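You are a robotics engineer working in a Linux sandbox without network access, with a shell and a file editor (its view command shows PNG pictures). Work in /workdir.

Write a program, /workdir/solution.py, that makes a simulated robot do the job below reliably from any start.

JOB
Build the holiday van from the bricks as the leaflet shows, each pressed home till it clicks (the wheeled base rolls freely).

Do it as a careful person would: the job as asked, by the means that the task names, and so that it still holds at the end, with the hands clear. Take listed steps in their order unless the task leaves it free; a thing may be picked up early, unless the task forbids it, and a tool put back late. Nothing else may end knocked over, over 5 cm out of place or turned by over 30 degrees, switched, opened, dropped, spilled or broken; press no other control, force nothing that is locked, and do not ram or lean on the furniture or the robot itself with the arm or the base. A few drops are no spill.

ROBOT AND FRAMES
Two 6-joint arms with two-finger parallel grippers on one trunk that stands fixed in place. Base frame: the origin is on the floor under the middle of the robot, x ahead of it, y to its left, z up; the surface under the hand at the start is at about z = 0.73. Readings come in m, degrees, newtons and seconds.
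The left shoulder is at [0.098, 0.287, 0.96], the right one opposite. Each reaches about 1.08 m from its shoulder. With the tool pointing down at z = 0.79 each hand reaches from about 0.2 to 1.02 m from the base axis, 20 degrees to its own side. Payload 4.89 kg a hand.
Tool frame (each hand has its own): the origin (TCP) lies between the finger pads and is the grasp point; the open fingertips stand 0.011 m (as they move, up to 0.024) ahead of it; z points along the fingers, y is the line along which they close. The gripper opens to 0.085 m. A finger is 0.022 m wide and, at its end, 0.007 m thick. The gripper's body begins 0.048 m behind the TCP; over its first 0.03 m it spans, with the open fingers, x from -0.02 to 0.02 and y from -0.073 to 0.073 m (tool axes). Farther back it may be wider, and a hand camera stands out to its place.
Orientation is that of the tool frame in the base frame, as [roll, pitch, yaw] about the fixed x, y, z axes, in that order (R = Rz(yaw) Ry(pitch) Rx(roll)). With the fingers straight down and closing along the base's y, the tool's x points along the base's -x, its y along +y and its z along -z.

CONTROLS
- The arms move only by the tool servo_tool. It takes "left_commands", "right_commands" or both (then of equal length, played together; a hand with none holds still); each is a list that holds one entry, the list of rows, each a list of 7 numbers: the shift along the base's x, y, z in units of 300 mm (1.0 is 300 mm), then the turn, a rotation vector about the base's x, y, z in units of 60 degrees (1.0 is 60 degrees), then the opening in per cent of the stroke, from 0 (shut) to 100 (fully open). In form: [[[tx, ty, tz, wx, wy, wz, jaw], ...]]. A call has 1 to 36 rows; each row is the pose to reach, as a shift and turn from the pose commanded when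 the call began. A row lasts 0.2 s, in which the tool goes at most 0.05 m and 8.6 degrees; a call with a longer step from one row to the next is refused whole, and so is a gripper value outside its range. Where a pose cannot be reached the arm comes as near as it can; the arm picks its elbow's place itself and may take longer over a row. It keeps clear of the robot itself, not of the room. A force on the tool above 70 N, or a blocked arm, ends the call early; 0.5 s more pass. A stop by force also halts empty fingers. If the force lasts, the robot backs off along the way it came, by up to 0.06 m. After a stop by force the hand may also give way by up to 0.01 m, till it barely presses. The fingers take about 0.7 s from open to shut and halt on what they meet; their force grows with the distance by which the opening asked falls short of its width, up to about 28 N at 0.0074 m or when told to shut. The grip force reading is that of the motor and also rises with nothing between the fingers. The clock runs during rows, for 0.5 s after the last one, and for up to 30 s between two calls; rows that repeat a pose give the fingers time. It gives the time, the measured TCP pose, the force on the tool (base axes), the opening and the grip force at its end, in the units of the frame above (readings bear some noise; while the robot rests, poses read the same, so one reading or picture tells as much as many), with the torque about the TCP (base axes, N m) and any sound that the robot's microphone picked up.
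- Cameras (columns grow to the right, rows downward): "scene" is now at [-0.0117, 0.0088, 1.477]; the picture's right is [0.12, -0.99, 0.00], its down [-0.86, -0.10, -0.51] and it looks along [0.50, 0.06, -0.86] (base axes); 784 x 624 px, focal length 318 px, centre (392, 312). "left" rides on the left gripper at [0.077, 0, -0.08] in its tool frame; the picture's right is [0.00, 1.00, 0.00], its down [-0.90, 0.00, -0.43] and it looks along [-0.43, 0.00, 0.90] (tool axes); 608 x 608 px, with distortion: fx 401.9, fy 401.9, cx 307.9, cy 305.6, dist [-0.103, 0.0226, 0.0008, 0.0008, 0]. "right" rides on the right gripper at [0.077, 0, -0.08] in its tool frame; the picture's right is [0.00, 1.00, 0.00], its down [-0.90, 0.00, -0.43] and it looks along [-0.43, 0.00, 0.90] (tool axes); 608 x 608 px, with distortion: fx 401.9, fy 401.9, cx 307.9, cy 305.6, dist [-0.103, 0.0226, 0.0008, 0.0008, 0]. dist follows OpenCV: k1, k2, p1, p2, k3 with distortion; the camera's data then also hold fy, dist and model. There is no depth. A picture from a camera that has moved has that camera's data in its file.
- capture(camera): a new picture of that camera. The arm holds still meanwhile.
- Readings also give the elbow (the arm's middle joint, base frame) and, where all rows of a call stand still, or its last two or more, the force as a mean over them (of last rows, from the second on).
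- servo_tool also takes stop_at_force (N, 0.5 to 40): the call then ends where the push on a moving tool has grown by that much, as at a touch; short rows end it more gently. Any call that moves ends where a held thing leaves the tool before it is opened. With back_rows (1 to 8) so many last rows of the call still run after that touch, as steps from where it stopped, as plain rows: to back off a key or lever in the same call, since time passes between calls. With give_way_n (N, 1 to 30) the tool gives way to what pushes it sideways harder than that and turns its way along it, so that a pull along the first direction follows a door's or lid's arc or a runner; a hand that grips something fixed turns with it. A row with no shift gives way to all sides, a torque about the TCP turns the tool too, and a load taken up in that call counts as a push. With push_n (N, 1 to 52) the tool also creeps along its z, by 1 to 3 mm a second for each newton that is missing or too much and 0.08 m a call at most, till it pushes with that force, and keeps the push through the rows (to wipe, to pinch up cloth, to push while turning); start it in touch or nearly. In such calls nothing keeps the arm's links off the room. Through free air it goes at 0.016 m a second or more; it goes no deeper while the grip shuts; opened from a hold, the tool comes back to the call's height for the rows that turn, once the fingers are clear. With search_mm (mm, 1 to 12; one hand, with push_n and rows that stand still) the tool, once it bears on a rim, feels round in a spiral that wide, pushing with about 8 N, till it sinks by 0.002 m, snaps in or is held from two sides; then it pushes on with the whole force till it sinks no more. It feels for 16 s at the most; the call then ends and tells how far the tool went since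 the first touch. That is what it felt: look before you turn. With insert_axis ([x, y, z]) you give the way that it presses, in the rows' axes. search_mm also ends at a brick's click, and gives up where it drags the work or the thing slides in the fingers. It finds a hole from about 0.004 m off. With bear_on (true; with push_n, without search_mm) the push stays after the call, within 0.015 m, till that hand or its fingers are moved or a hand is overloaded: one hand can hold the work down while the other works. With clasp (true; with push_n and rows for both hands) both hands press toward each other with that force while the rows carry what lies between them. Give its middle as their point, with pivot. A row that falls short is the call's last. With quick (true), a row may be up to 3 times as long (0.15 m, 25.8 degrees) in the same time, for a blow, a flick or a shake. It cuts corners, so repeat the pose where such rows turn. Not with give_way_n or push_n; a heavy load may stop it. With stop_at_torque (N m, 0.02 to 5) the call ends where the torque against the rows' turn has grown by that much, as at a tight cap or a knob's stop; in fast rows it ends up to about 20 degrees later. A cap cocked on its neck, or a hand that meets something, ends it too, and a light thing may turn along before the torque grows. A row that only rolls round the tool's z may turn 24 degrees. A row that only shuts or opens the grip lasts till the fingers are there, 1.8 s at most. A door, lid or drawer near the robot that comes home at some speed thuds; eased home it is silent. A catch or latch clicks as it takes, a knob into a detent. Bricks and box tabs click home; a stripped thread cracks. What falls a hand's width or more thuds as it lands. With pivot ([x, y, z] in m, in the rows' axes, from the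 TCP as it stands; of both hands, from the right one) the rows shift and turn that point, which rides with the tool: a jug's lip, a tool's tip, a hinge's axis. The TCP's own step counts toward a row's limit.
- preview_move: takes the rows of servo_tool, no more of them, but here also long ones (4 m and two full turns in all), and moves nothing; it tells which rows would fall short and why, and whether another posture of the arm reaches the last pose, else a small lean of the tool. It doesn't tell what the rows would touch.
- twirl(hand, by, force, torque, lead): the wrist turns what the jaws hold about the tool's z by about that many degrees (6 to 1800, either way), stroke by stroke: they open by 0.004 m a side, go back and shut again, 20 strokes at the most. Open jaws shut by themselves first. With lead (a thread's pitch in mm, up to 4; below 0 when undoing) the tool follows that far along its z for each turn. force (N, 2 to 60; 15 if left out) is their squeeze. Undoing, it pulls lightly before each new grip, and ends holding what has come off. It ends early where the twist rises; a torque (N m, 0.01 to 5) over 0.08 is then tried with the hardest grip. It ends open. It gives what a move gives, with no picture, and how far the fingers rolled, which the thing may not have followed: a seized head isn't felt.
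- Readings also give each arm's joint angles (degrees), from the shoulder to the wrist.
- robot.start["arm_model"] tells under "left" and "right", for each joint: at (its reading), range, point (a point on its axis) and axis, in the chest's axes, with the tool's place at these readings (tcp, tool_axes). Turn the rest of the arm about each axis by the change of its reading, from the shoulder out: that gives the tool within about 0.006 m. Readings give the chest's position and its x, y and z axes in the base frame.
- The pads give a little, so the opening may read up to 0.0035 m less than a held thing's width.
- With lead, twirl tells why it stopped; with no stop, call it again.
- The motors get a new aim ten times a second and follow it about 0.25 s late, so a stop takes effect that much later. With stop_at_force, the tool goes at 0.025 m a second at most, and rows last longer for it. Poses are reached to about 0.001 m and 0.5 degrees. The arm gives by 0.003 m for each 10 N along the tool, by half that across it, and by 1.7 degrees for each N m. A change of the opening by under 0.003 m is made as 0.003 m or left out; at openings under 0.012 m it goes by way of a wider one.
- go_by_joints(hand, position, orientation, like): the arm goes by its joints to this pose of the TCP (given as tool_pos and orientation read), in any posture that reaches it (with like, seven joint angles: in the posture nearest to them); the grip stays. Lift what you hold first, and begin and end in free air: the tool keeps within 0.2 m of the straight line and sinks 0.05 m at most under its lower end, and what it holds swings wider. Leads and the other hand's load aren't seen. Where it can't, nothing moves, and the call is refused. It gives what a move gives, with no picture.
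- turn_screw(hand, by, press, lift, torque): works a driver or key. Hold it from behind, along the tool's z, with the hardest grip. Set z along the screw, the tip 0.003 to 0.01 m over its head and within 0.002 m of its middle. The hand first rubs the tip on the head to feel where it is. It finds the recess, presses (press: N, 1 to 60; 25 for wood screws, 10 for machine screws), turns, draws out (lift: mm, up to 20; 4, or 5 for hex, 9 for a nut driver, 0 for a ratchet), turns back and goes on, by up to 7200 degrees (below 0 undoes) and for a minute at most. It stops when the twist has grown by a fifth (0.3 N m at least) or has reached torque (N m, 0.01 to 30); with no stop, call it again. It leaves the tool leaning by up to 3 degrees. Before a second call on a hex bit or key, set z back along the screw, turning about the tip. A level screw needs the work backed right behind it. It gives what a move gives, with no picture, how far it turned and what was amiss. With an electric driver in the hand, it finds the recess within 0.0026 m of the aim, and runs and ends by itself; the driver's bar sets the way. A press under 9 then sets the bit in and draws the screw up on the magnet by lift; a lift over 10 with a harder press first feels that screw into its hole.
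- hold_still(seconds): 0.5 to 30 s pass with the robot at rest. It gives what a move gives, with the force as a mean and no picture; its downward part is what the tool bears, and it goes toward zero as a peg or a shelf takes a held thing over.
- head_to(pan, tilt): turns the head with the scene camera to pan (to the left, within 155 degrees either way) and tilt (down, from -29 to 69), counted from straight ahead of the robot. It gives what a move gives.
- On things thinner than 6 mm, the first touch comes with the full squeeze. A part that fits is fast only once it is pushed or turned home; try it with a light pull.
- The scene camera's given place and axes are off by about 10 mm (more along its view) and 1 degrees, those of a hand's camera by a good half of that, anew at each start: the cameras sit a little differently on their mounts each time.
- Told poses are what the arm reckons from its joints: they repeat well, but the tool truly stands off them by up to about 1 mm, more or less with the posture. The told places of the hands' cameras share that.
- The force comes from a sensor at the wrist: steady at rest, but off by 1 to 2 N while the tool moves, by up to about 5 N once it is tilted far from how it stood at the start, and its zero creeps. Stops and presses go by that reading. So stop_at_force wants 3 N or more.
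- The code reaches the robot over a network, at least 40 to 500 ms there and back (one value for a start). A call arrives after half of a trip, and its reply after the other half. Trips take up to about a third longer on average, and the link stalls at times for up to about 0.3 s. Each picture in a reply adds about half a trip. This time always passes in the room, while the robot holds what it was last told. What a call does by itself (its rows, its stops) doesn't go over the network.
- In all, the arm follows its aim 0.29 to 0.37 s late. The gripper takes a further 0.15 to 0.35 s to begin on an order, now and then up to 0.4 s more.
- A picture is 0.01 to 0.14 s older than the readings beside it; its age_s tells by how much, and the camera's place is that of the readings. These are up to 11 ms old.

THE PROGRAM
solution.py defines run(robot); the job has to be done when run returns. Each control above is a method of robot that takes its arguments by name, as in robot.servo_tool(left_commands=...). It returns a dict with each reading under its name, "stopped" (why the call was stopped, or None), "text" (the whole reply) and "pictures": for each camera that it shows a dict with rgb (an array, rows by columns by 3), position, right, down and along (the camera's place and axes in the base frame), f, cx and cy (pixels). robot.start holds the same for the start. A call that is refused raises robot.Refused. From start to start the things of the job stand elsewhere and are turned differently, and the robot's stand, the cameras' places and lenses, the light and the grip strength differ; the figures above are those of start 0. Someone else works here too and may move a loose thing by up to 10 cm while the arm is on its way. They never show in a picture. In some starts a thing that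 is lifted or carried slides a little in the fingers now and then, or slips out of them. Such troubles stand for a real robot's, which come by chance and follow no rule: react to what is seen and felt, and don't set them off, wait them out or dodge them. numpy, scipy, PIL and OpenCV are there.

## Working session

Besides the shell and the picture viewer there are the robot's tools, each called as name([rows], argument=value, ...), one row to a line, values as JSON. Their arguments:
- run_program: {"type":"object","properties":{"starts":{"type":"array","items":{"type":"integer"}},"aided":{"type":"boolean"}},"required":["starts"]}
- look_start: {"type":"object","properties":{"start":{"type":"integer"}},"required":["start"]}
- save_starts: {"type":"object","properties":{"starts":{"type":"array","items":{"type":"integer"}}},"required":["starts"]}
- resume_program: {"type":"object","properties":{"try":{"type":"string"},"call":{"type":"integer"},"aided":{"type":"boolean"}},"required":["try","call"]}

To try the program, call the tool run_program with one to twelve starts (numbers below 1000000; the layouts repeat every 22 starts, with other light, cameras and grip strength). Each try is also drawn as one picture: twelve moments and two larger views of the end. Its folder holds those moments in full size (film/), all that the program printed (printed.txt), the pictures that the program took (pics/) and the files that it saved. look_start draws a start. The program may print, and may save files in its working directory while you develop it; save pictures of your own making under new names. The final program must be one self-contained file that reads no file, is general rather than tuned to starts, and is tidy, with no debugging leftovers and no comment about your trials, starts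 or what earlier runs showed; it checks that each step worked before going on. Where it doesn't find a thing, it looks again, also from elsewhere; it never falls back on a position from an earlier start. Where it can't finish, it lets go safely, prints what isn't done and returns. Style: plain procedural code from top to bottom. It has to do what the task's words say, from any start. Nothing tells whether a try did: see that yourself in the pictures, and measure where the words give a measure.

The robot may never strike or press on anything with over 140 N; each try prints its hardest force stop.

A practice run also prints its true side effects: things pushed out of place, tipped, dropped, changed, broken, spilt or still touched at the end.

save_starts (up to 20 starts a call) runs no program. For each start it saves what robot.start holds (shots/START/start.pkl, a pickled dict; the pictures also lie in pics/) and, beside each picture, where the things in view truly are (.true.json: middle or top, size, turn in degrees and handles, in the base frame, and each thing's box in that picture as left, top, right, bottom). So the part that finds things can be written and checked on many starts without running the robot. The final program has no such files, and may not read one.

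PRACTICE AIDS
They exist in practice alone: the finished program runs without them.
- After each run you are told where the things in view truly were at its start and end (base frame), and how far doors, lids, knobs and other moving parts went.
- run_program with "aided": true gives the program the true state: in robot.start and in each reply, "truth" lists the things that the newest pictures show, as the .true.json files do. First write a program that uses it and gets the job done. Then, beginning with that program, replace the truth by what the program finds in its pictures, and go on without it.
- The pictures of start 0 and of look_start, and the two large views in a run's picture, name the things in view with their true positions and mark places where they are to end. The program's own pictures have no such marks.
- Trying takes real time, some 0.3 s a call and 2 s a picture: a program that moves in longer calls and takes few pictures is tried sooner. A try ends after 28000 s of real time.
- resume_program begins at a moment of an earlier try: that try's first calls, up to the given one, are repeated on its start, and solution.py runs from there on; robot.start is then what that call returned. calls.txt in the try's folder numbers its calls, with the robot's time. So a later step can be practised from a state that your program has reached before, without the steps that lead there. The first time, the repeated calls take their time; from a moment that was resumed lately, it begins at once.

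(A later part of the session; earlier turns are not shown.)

View /workdir/pics/leaf0.png

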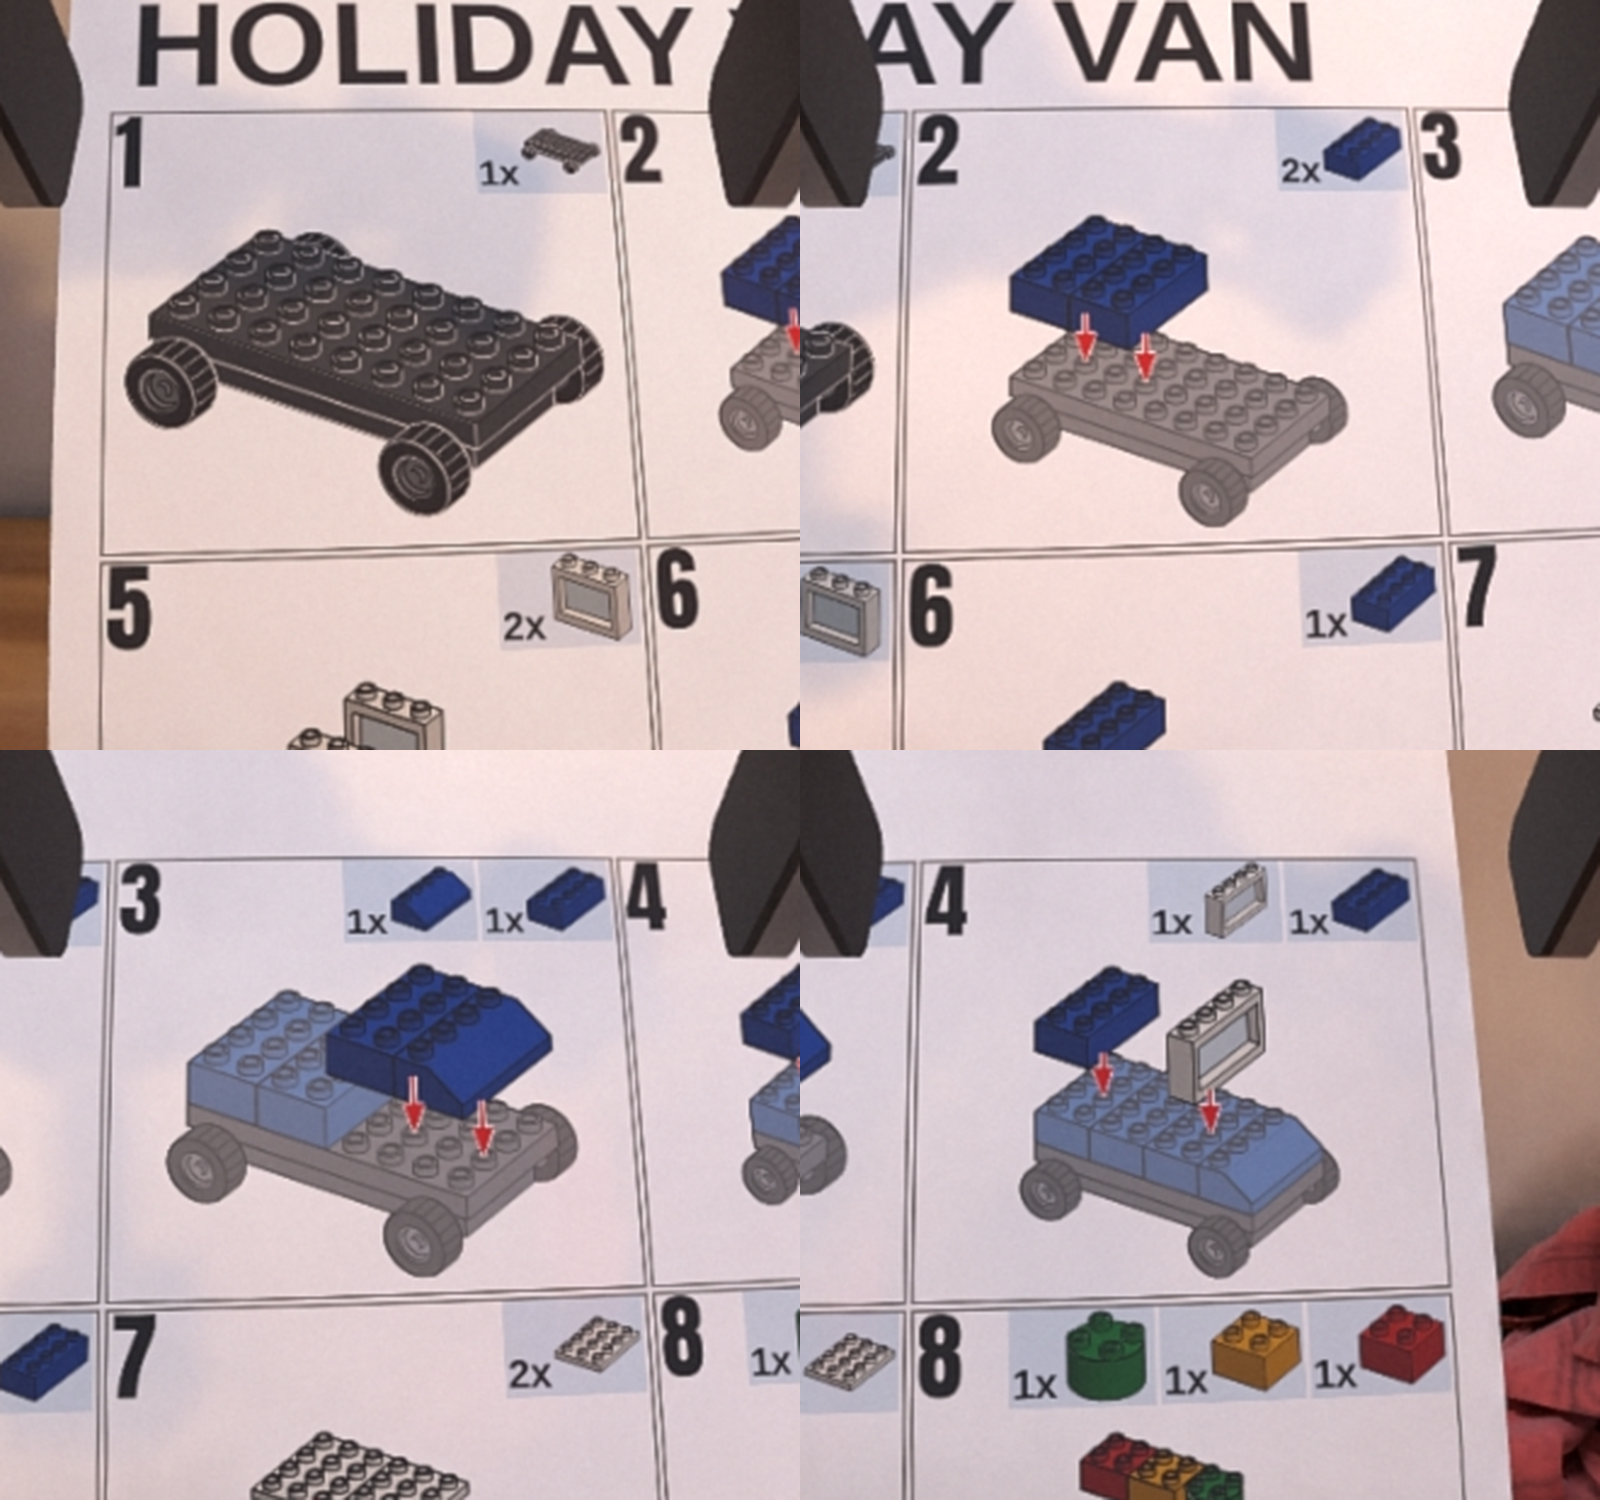

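View /workdir/pics/leaf1.png

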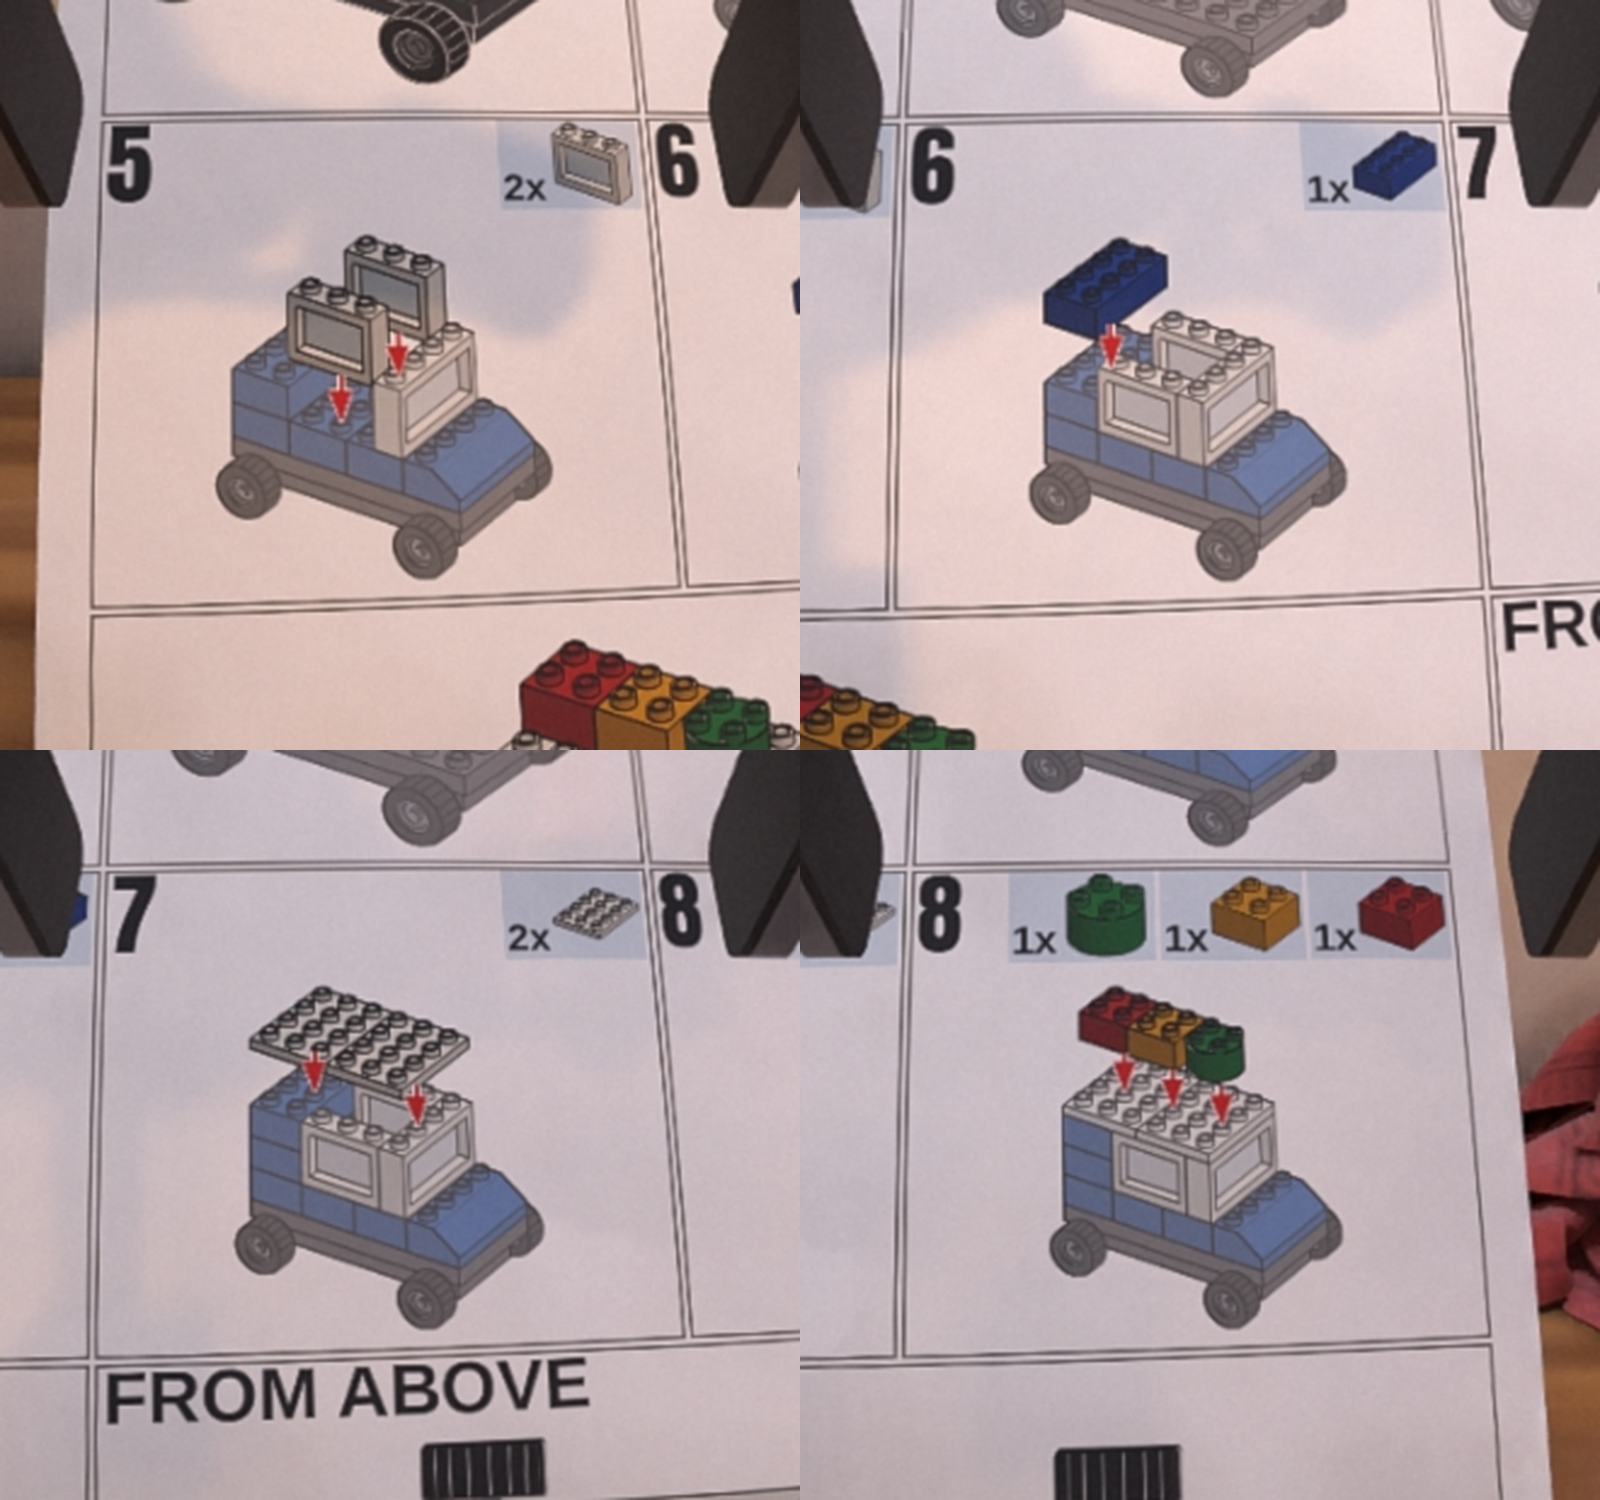

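View /workdir/pics/leaf2.png

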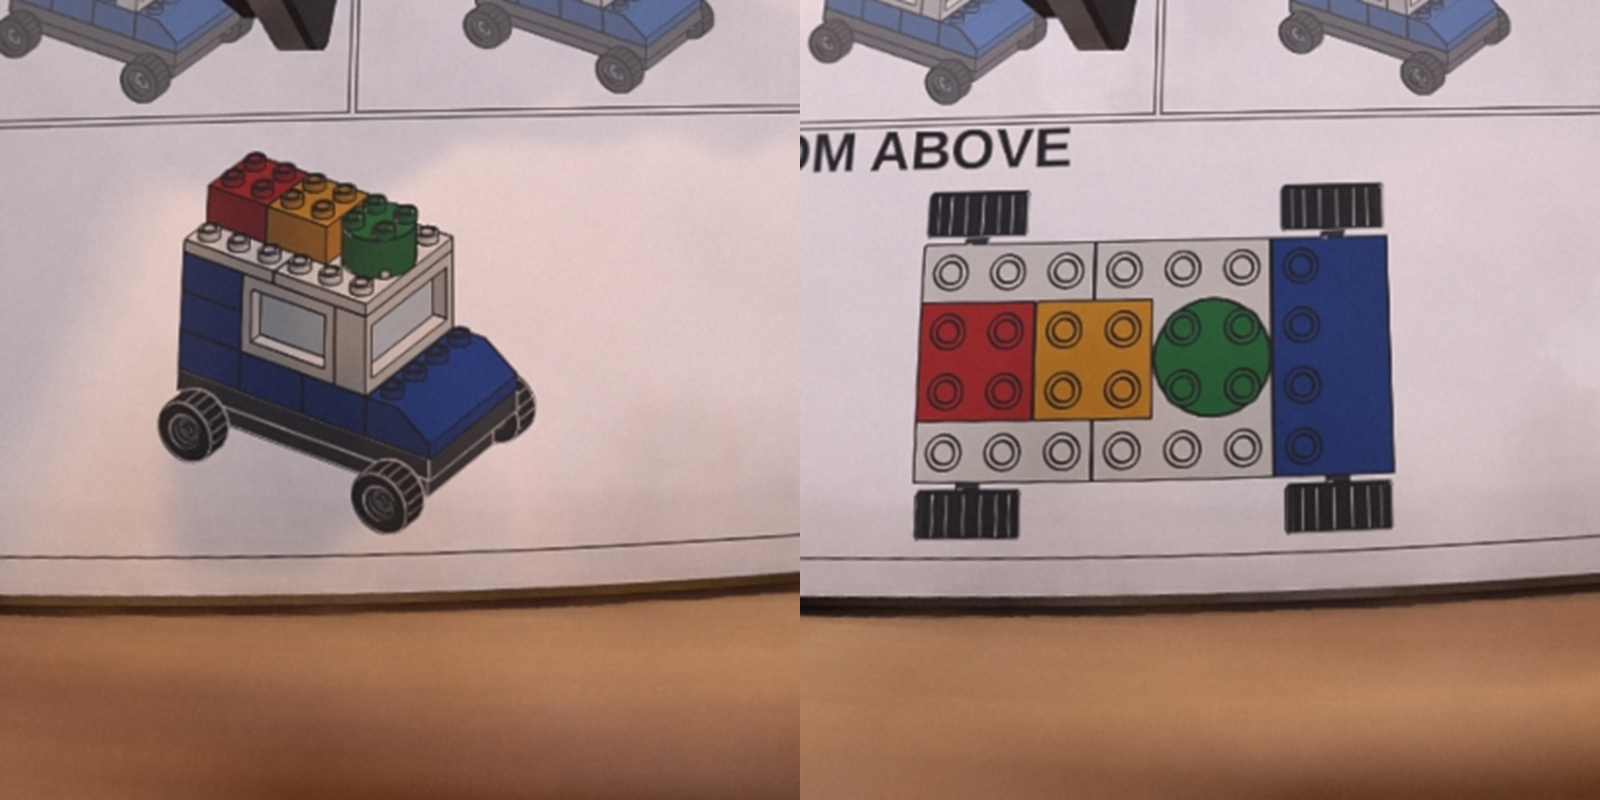

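```bash
cd /workdir
cat > solution.py <<'E'
import numpy as np, os, time, pickle
from scipy.spatial.transform import Rotation as Rot

def run(robot):
    st = robot.start
    cur = {h: [np.array(st[h+'_tool_pos']), Rot.from_euler('xyz', st[h+'_orientation'], degrees=True)] for h in ('left','right')}
    def move(h, p, R, jaw=100):
        p0, R0 = cur[h]
        d = np.array(p)-p0; w = (R*R0.inv()).as_rotvec(degrees=True)
        n = int(max(1, np.ceil(np.linalg.norm(d)/0.04), np.ceil(np.linalg.norm(w)/8)))
        rows = [list(d*k/n/0.3)+list(w*k/n/60)+[jaw] for k in range(1,n+1)]
        r = robot.servo_tool(**{h+'_commands':[rows+[rows[-1]]]})
        cur[h] = [np.array(r[h+'_tool_pos']), Rot.from_euler('xyz', r[h+'_orientation'], degrees=True)]
        if r['stopped'] or np.linalg.norm(cur[h][0]-p)>0.003: print('short', h, p, r['stopped'], cur[h][0])
        return r
    data=[]
    def shot(h, r, tag):
        c = robot.capture(camera=h)
        data.append(dict(tag=tag, hand=h, pic=c['pictures'][h], r={k:v for k,v in r.items() if k not in('pictures','truth')}, truth=c.get('truth')))
    D = Rot.from_euler('xyz',[180,0,180],degrees=True)
    tr = st['truth']
    if isinstance(tr, dict): tr = tr.get('things', tr)
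    things=[t for t in tr if 'size' in t and any(k in t['name'] for k in ('brick','plate','frame','base')) and 'board' not in t['name']]
    base=[t for t in things if 'base' in t['name']][0]
    a=(base['yaw']+90+90)%180-90
    Z=lambda a: Rot.from_euler('z',a,degrees=True)
    bc=np.array(base['centre'])-Z(a).apply([0.061,0.102,0])
    park={'left':[0.35,0.55,1.12],'right':[0.35,-0.55,1.12]}
    for h in park: r=move(h,park[h],D)
    shot('scene',r,'scene')
    for h,sg in (('left',1),('right',-1)):
        for s in (0.33,0.11):
            p=bc+Z(a).apply([-0.05,sg*s,0]); p[2]=1.04
            r=move(h,p,Z(a)*D); shot(h,r,'survey')
        for yaw,dz in ((0,0.08),(80,0.1),(-80,0.06),(0,0.16)):
            r=move(h,np.array(base['centre'])+[0,0,dz+0.015],Z(a+yaw)*D); shot(h,r,'base')
        for t in things:
            v=Z(-a).apply(np.array(t['centre'])-bc)
            if t is base or v[1]*sg<0: continue
            yaw=(t['yaw']+(90 if t['size'][0]>0.05 and 'three' not in t['name'] or 'plate' in t['name'] else 0)+90)%180-90
            r=move(h,np.array(t['centre'])+[0,0,0.09],Z(yaw)*D); shot(h,r,t)
        move(h,cur[h][0]+[0,0,0.15],D)
        move(h,park[h],D)
    pickle.dump(dict(data=data,truth=tr),open('data.pkl','wb'))
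E
```

```text
(no output)
```

run_program(starts=[0,3], aided=true)

```text
start 0: the program ran to its end; ended at 122 s after 59 calls; force stops 0; side effects: none; picture: runs/007_start0/film.png
truly, at the start (base frame, m): dark grey wheeled base middle [0.509, 0.111, 0.76], turned -92.0 degrees; blue two-by-four brick middle [0.324, 0.065, 0.754], turned -156.0 degrees; blue two-by-four brick middle [0.417, 0.311, 0.754], turned -177.0 degrees; blue two-by-four brick middle [0.371, 0.44, 0.746], turned 178.0 degrees; blue two-by-four sloped brick middle [0.462, -0.316, 0.754], turned -3.0 degrees; blue two-by-four brick middle [0.487, 0.397, 0.754], turned -71.0 degrees; white one-by-four window frame middle [0.327, 0.269, 0.763], turned 53.0 degrees; white one-by-three window frame middle [0.286, 0.364, 0.763], turned -167.0 degrees; white one-by-three window frame middle [0.314, 0.13, 0.763], turned -3.0 degrees; blue two-by-four brick middle [0.398, -0.172, 0.754], turned 44.0 degrees; white three-by-four building plate middle [0.286, -0.025, 0.747], turned -85.0 degrees; white three-by-four building plate middle [0.481, -0.239, 0.747], turned 159.0 degrees; red two-by-two brick middle [0.312, -0.227, 0.754], turned 103.0 degrees; yellow two-by-two brick middle [0.438, 0.218, 0.754], turned 42.0 degrees; green round brick middle [0.309, -0.361, 0.754], turned 147.0 degrees; toy wheel middle [0.548, 0.061, 0.756], turned to -0.0 degrees (shut 0.0, open 360.0)
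truly, at the end (base frame, m): dark grey wheeled base middle [0.509, 0.111, 0.76], turned -92.0 degrees; blue two-by-four brick middle [0.324, 0.065, 0.754], turned -156.0 degrees; blue two-by-four brick middle [0.417, 0.311, 0.754], turned -177.0 degrees; blue two-by-four brick middle [0.371, 0.44, 0.746], turned 178.0 degrees; blue two-by-four sloped brick middle [0.462, -0.316, 0.754], turned -3.0 degrees; blue two-by-four brick middle [0.487, 0.397, 0.754], turned -71.0 degrees; white one-by-four window frame middle [0.327, 0.269, 0.763], turned 53.0 degrees; white one-by-three window frame middle [0.286, 0.364, 0.763], turned -167.0 degrees; white one-by-three window frame middle [0.314, 0.13, 0.763], turned -3.0 degrees; blue two-by-four brick middle [0.398, -0.172, 0.754], turned 44.0 degrees; white three-by-four building plate middle [0.286, -0.025, 0.747], turned -85.0 degrees; white three-by-four building plate middle [0.481, -0.239, 0.747], turned 159.0 degrees; red two-by-two brick middle [0.312, -0.227, 0.754], turned 103.0 degrees; yellow two-by-two brick middle [0.438, 0.218, 0.754], turned 42.0 degrees; green round brick middle [0.309, -0.361, 0.754], turned 147.0 degrees
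truly, parts that move: toy wheel turns from 0 (shut) to 360 (open) degrees: -0 at the start, -0 to -0 on the way, -0 at the end
short right [0.35, -0.55, 1.12] stopped in row 13 (right hand): the arm was blocked; the commanded pose is now the measured one [ 0.3878 -0.488   1.1011]
short right [0.35, -0.55, 1.12] stopped in row 7 (right hand): the arm was blocked (forearm on something outside); the commanded pose is now the measured one [ 0.3419 -0.5059  1.1024]

start 3: the program ran to its end; ended at 123 s after 59 calls; force stops 0; side effects: none; picture: runs/007_start3/film.png
truly, at the start (base frame, m): dark grey wheeled base middle [0.667, 0.204, 0.76], turned -45.0 degrees; blue two-by-four brick middle [0.821, 0.008, 0.754], turned -44.0 degrees; blue two-by-four brick middle [0.431, 0.283, 0.754], turned 136.0 degrees; blue two-by-four brick middle [0.511, 0.065, 0.754], turned -11.0 degrees; blue two-by-four sloped brick middle [0.759, -0.022, 0.754], turned 166.0 degrees; blue two-by-four brick middle [0.291, 0.264, 0.747], turned -126.0 degrees; white one-by-four window frame middle [0.382, 0.234, 0.763], turned 3.0 degrees; white one-by-three window frame middle [0.377, 0.32, 0.763], turned -112.0 degrees; white one-by-three window frame middle [0.541, 0.164, 0.763], turned 79.0 degrees; blue two-by-four brick middle [0.913, -0.119, 0.754], turned 144.0 degrees; white three-by-four building plate middle [0.576, -0.005, 0.747], turned 12.0 degrees; white three-by-four building plate middle [0.776, -0.225, 0.747], turned 96.0 degrees; red two-by-two brick middle [0.929, -0.263, 0.748], turned -134.0 degrees; yellow two-by-two brick middle [0.447, 0.34, 0.754], turned -4.0 degrees; green round brick middle [0.826, -0.294, 0.748], turned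 -21.0 degrees; toy wheel middle [0.661, 0.267, 0.756], turned to -0.0 degrees (shut 0.0, open 360.0)
truly, at the end (base frame, m): dark grey wheeled base middle [0.667, 0.204, 0.76], turned -45.0 degrees; blue two-by-four brick middle [0.821, 0.008, 0.754], turned -44.0 degrees; blue two-by-four brick middle [0.431, 0.283, 0.754], turned 136.0 degrees; blue two-by-four brick middle [0.511, 0.065, 0.754], turned -11.0 degrees; blue two-by-four sloped brick middle [0.759, -0.022, 0.754], turned 166.0 degrees; blue two-by-four brick middle [0.291, 0.264, 0.747], turned -126.0 degrees; white one-by-four window frame middle [0.382, 0.234, 0.763], turned 3.0 degrees; white one-by-three window frame middle [0.377, 0.32, 0.763], turned -112.0 degrees; white one-by-three window frame middle [0.541, 0.164, 0.763], turned 79.0 degrees; blue two-by-four brick middle [0.913, -0.119, 0.754], turned 144.0 degrees; white three-by-four building plate middle [0.576, -0.005, 0.747], turned 12.0 degrees; white three-by-four building plate middle [0.776, -0.225, 0.747], turned 96.0 degrees; red two-by-two brick middle [0.929, -0.263, 0.748], turned -134.0 degrees; yellow two-by-two brick middle [0.447, 0.34, 0.754], turned -4.0 degrees; green round brick middle [0.826, -0.294, 0.748], turned -21.0 degrees; spider plant middle [0.533, 0.868, 1.106], turned -45.0 degrees
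truly, parts that move: toy wheel turns from 0 (shut) to 360 (open) degrees: -0 at the start, -0 to -0 on the way, -0 at the end
short right [ 0.89398128 -0.17995898  1.04      ] None [ 0.889  -0.1838  1.0401]
```

View /workdir/runs/007_start0/film.png

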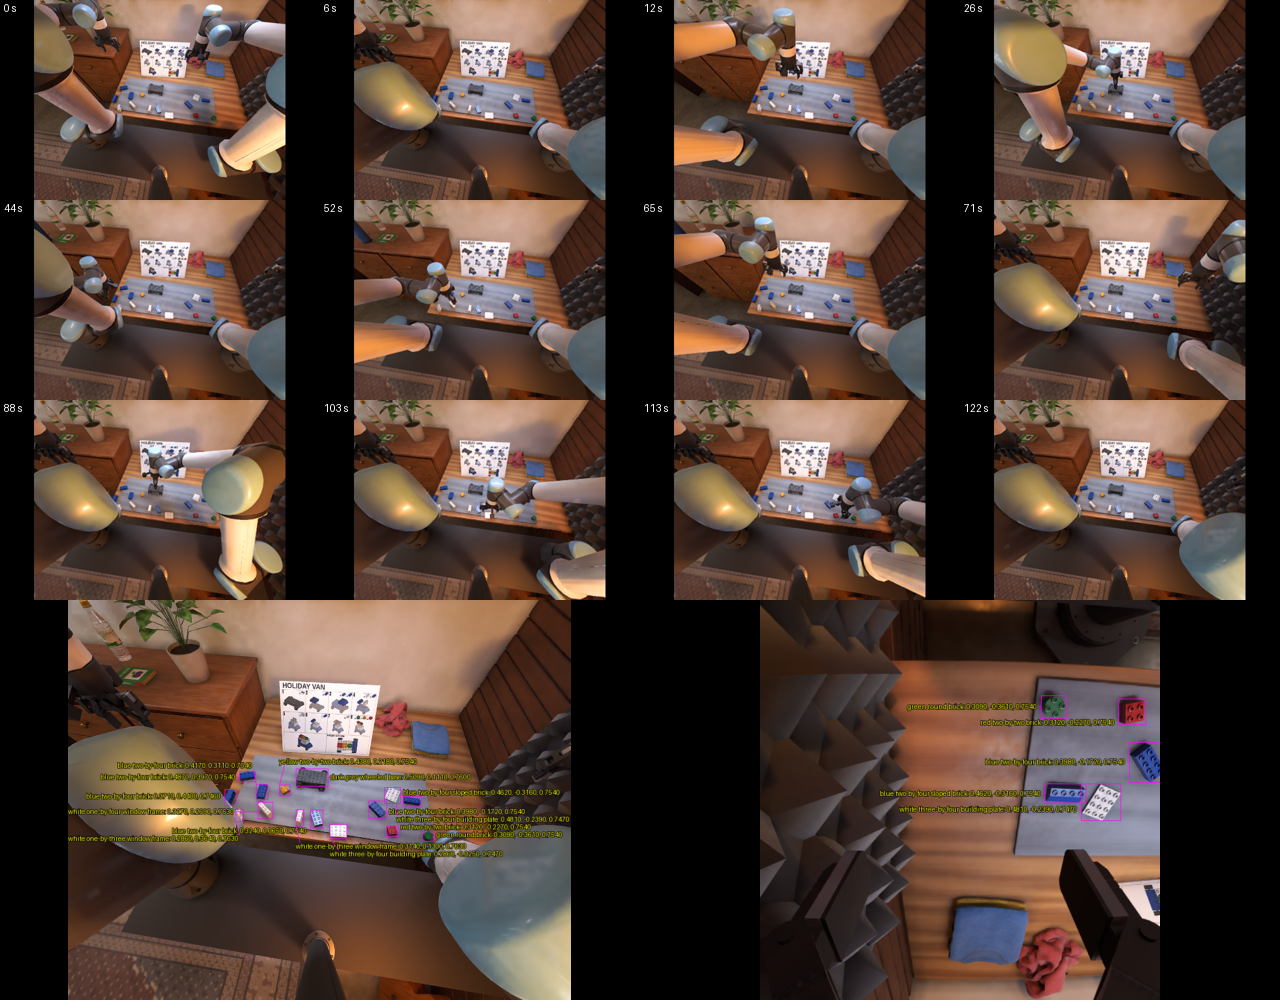

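```bash
cd /workdir; cat > mont.py <<'E'
import pickle,sys,numpy as np
from PIL import Image
def mont(ims,fn,cols=4,size=None):
    ims=[Image.fromarray(np.asarray(i)) if not isinstance(i,Image.Image) else i for i in ims]
    if size: ims=[i.resize(size,Image.LANCZOS) for i in ims]
    w=max(i.size[0] for i in ims);h=max(i.size[1] for i in ims)
    M=Image.new('RGB',(w*cols,h*((len(ims)+cols-1)//cols)))
    for j,i in enumerate(ims): M.paste(i,((j%cols)*w,(j//cols)*h))
    M.save(fn)
E
python3 - <<'E'
import pickle
from mont import *
d=pickle.load(open('runs/007_start3/data.pkl','rb'))['data']
mont([x['pic']['rgb'] for x in d if x['tag']=='survey']+[x['pic']['rgb'] for x in d if x['tag']=='base'][:2],'pics/a.png',3,(500,500))
mont([x['pic']['rgb'][170:420,180:430] for x in d if isinstance(x['tag'],dict)],'pics/b.png',5,(320,320))
print(d[1]['truth'] is None)
E
```

```text
False
```

View /workdir/pics/a.png

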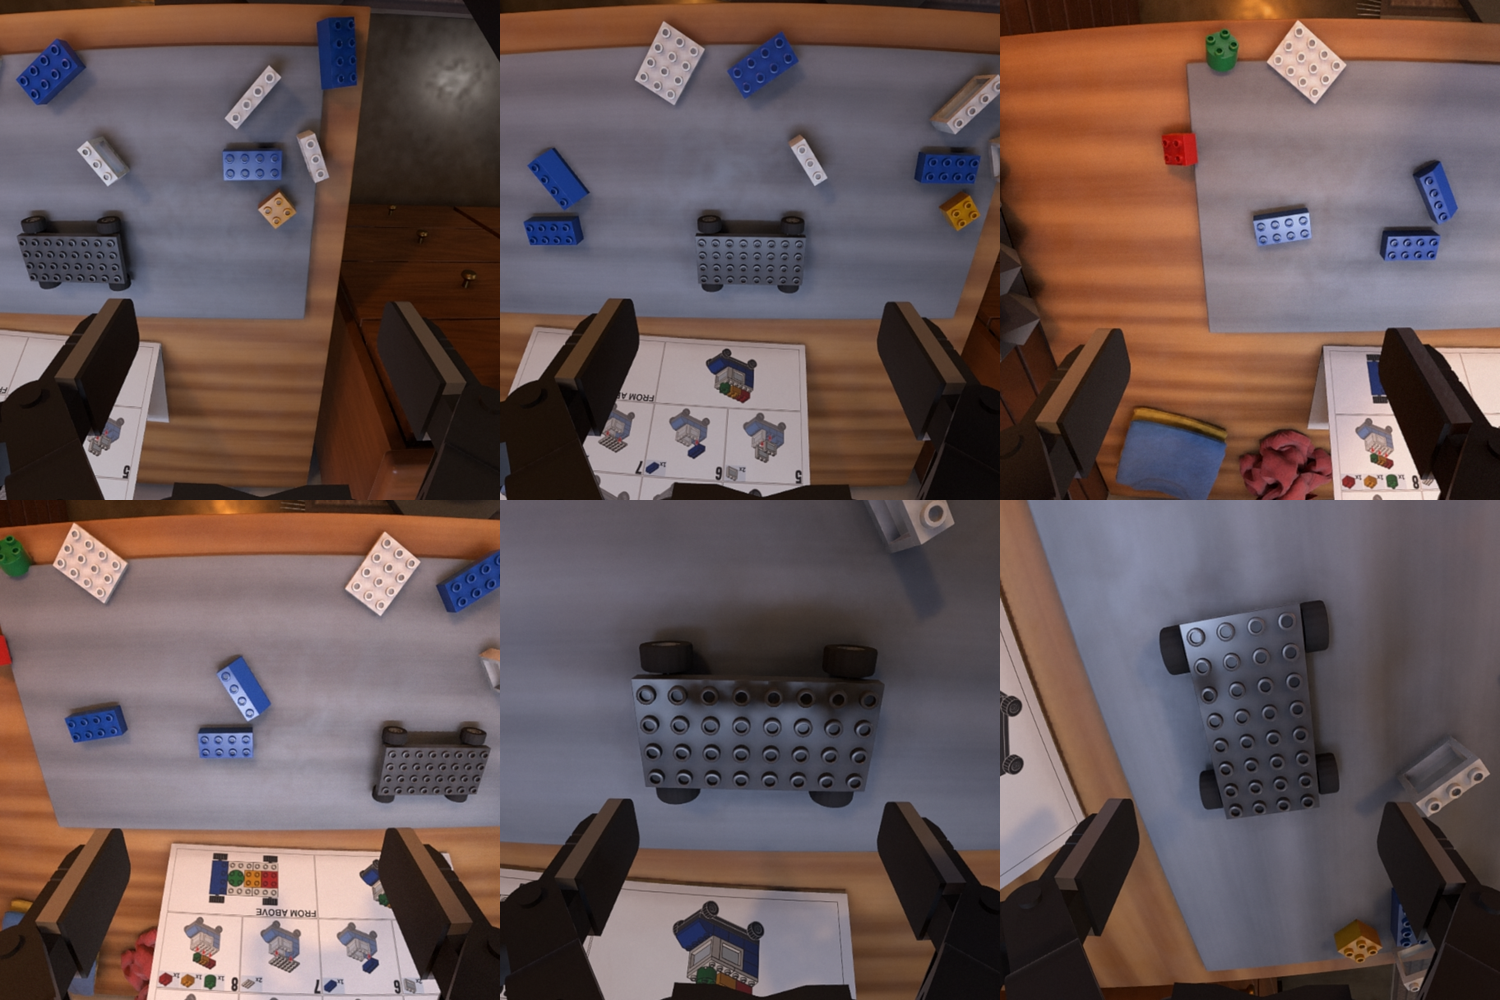

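View /workdir/pics/b.png

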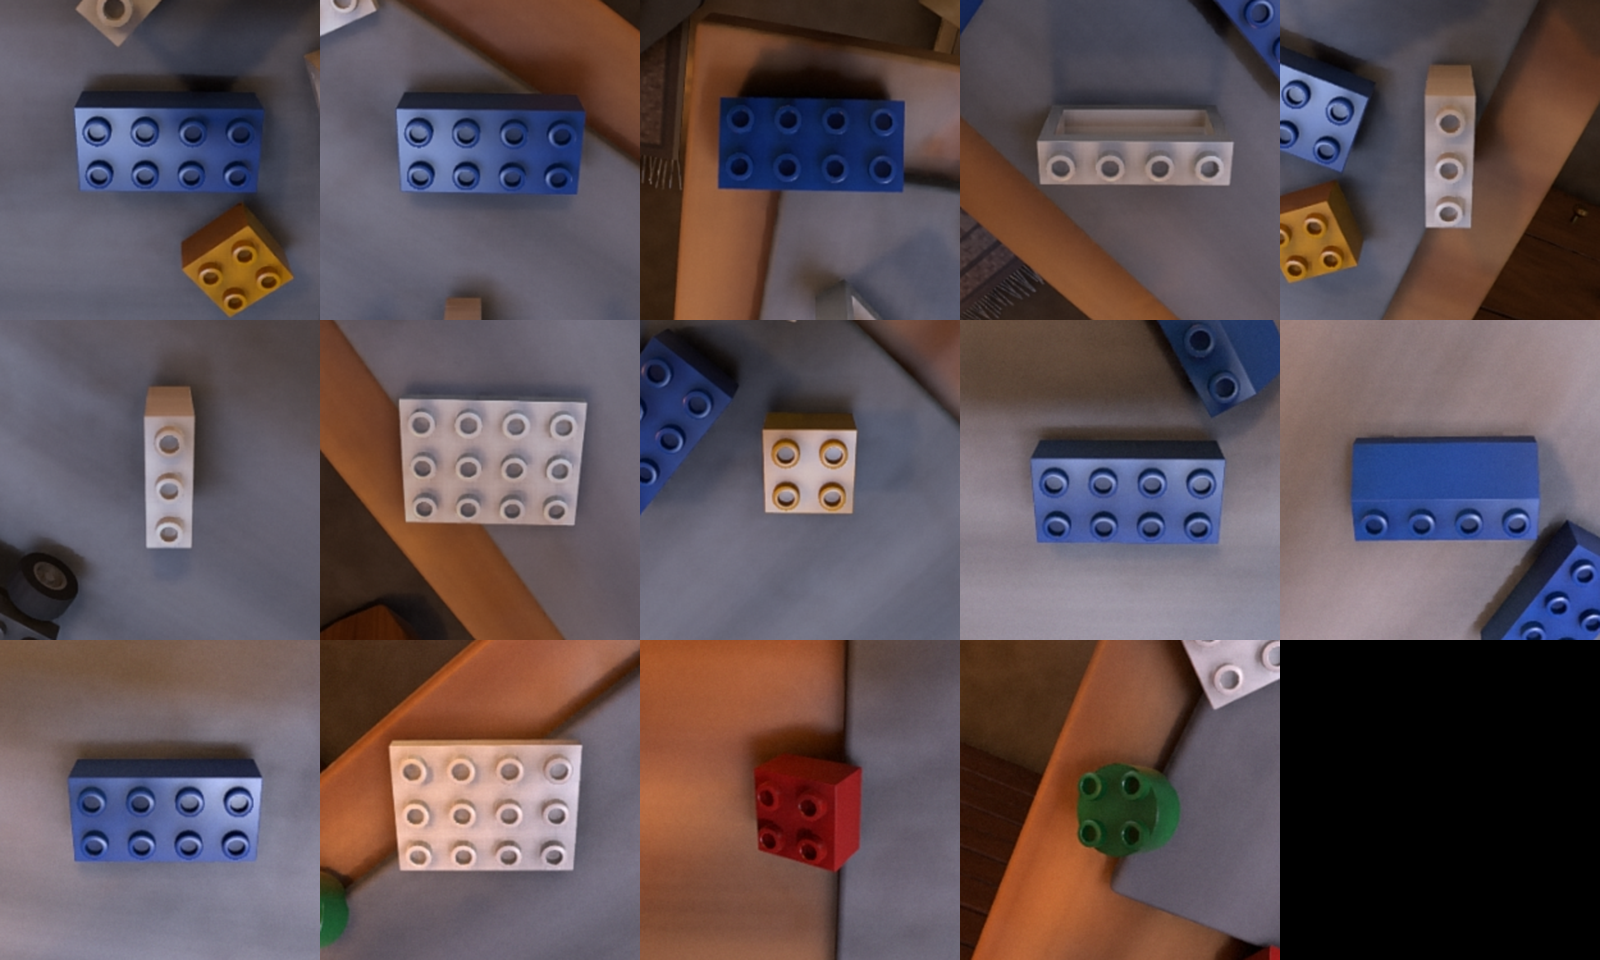

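```bash
cd /workdir; python3 - <<'E'
import pickle
from mont import *
d=pickle.load(open('runs/007_start3/data.pkl','rb'))['data']
P=[x['pic']['rgb'] for x in d if isinstance(x['tag'],dict)]
B=[x['pic']['rgb'] for x in d if x['tag']=='base']
mont([P[0][230:330,230:330],P[3][230:330,230:330],P[6][230:330,230:330],P[13][240:360,250:370],B[2][130:330,200:400],B[6][130:330,200:400]],'pics/a.png',3,(500,500))
E
```

```text
(no output)
```

View /workdir/pics/a.png

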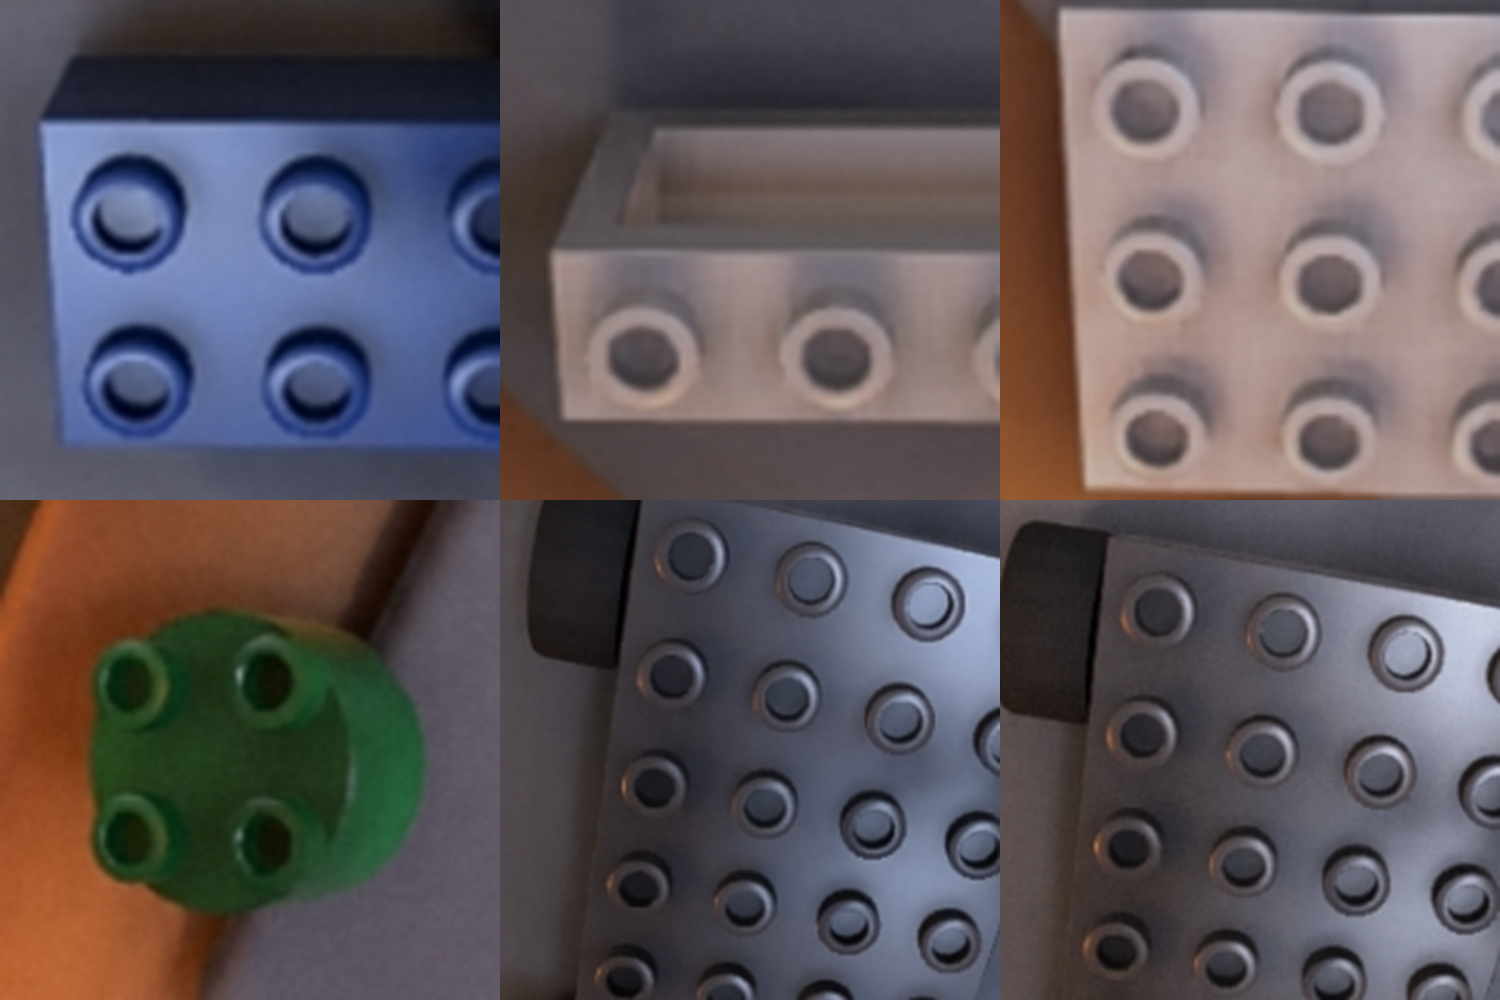

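```bash
cd /workdir; cat > devlib.py <<'E'
import numpy as np, os, time, pickle
from scipy.spatial.transform import Rotation as Rot
D = Rot.from_euler('xyz',[180,0,180],degrees=True)
Z=lambda a: Rot.from_euler('z',a,degrees=True)
class Dev:
    def __init__(s, robot):
        s.robot=robot; s.r=robot.start; s.data=[]; s.jaw={h:min(100,s.r[h+'_opening']/0.085*100) for h in('left','right')}
        s.truth=s.r.get('truth')
    def pose(s,h): return np.array(s.r[h+'_tool_pos']), Rot.from_euler('xyz', s.r[h+'_orientation'], degrees=True)
    def servo(s,h,rows,**k):
        s.r=s.robot.servo_tool(**{h+'_commands':[rows]},**k); return s.r
    def move(s,h,p,R=None,jaw=None,step=0.04,**k):
        p0,R0=s.pose(h)
        if R is None: R=R0
        if jaw is not None: s.jaw[h]=jaw
        d=np.array(p)-p0; w=(R*R0.inv()).as_rotvec(degrees=True)
        n=int(max(1,np.ceil(np.linalg.norm(d)/step),np.ceil(np.linalg.norm(w)/8)))
        rows=[list(d*i/n/0.3)+list(w*i/n/60)+[s.jaw[h]] for i in range(1,n+1)]
        return s.servo(h,rows+[rows[-1]],**k)
    def shift(s,h,d,n=1,**k):
        d=np.array(d,float)
        return s.servo(h,[list(d*i/n/0.3)+[0,0,0,s.jaw[h]] for i in range(1,n+1)],**k)
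    def grip(s,h,jaw):
        s.jaw[h]=jaw
        return s.servo(h,[[0]*6+[jaw]]*3)
    def show(s,h,tag=''):
        r=s.r
        extra=[l for l in r['text'].split('\n') if not l.startswith(('left','right','chest','head','time','truth'))]
        print(tag,r['time_s'],r[h+'_tool_pos'],r[h+'_orientation'],'F',r[h+'_wrist_force'],'T',r[h+'_torque'],'w',r[h+'_opening'],r[h+'_grasp_force'],extra,r['stopped'])
    def shot(s,h,tag=''):
        c=s.robot.capture(camera=h); s.truth=c.get('truth')
        s.data.append(dict(tag=tag,hand=h,pic=c['pictures'][h],r={k:v for k,v in s.r.items() if k not in('pictures','truth')},truth=s.truth))
        return c['pictures'][h]
    def things(s,key):
        t=s.truth
        if isinstance(t,dict): t=t['things']
        return [x for x in t if key in x['name'] and 'size' in x]
    def save(s): pickle.dump(dict(data=s.data),open('data.pkl','wb'))
E
cat > solution.py <<'E'
import sys; sys.path.insert(0,'/workdir')
from devlib import *
def run(robot):
    d=Dev(robot); h='left'
    d.move(h,[0.42,0.0+0.1,0.85],Z(90)*D)
    for w in (100,75,56,38,19,0):
        d.move(h,[0.41,0.06,0.775],Z(0)*D); d.grip(h,w); d.show(h,'open'); d.shot(h,'finger')
        d.shift(h,[0,0,-0.03],n=30,stop_at_force=4); d.show(h,'touch')
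        d.shift(h,[0,0,-0.002]); d.show(h,'  more')
    d.move(h,[0.41,0.06,0.85],jaw=100)
    d.shot('scene')
    b=d.things('base')[0]; B=np.array(b['centre']); Rb=Z(b['yaw'])
    for k,(near,u,off) in enumerate((([0.417,0.311],-0.016,[0,0]),([0.324,0.065],-0.048,[0.0015,0]),([0.487,0.397],0.016,[0,0.0015]))):
        t=min(d.things('blue two-by-four brick'),key=lambda t:np.linalg.norm(np.array(t['centre'][:2])-near))
        yaw=(t['yaw']+90+90)%180-90
        c=np.array(t['centre'])
        d.move(h,[c[0],c[1],0.85],Z(yaw)*D,jaw=100)
        d.move(h,[c[0],c[1],0.763],Z(yaw)*D); d.shot(h,'pre'); d.grip(h,0); d.show(h,'grip')
        d.move(h,[c[0],c[1],0.85],Z(yaw)*D); d.show(h,'lift'); d.shot(h,'held')
        d.shot('scene')
        b=d.things('base')[0]; B=np.array(b['centre']); Rb=Z(b['yaw'])
        p=B+Rb.apply([u+off[0],off[1],0]); R=Rb*D
        d.move(h,[p[0],p[1],0.85],R); d.move(h,[p[0],p[1],0.825],R); d.shot(h,'over')
        d.move(h,[p[0],p[1],0.802],R); d.show(h,'near'); d.shot(h,'near')
        for i in range(20):
            d.shift(h,[0,0,-0.001]); d.show(h,'down%d'%i)
            if 'click' in d.r['text']: break
        d.shot(h,'pressed')
        d.move(h,d.pose(h)[0]); d.show(h,'relax')
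        d.grip(h,100); d.show(h,'open')
        d.move(h,[p[0],p[1],0.88],R); d.shot(h,'after'); print(d.things('base'),[t for t in d.things('blue') if t['centre'][2]>0.77])
        d.shot('scene')
    d.save()
E
```

```text
(no output)
```

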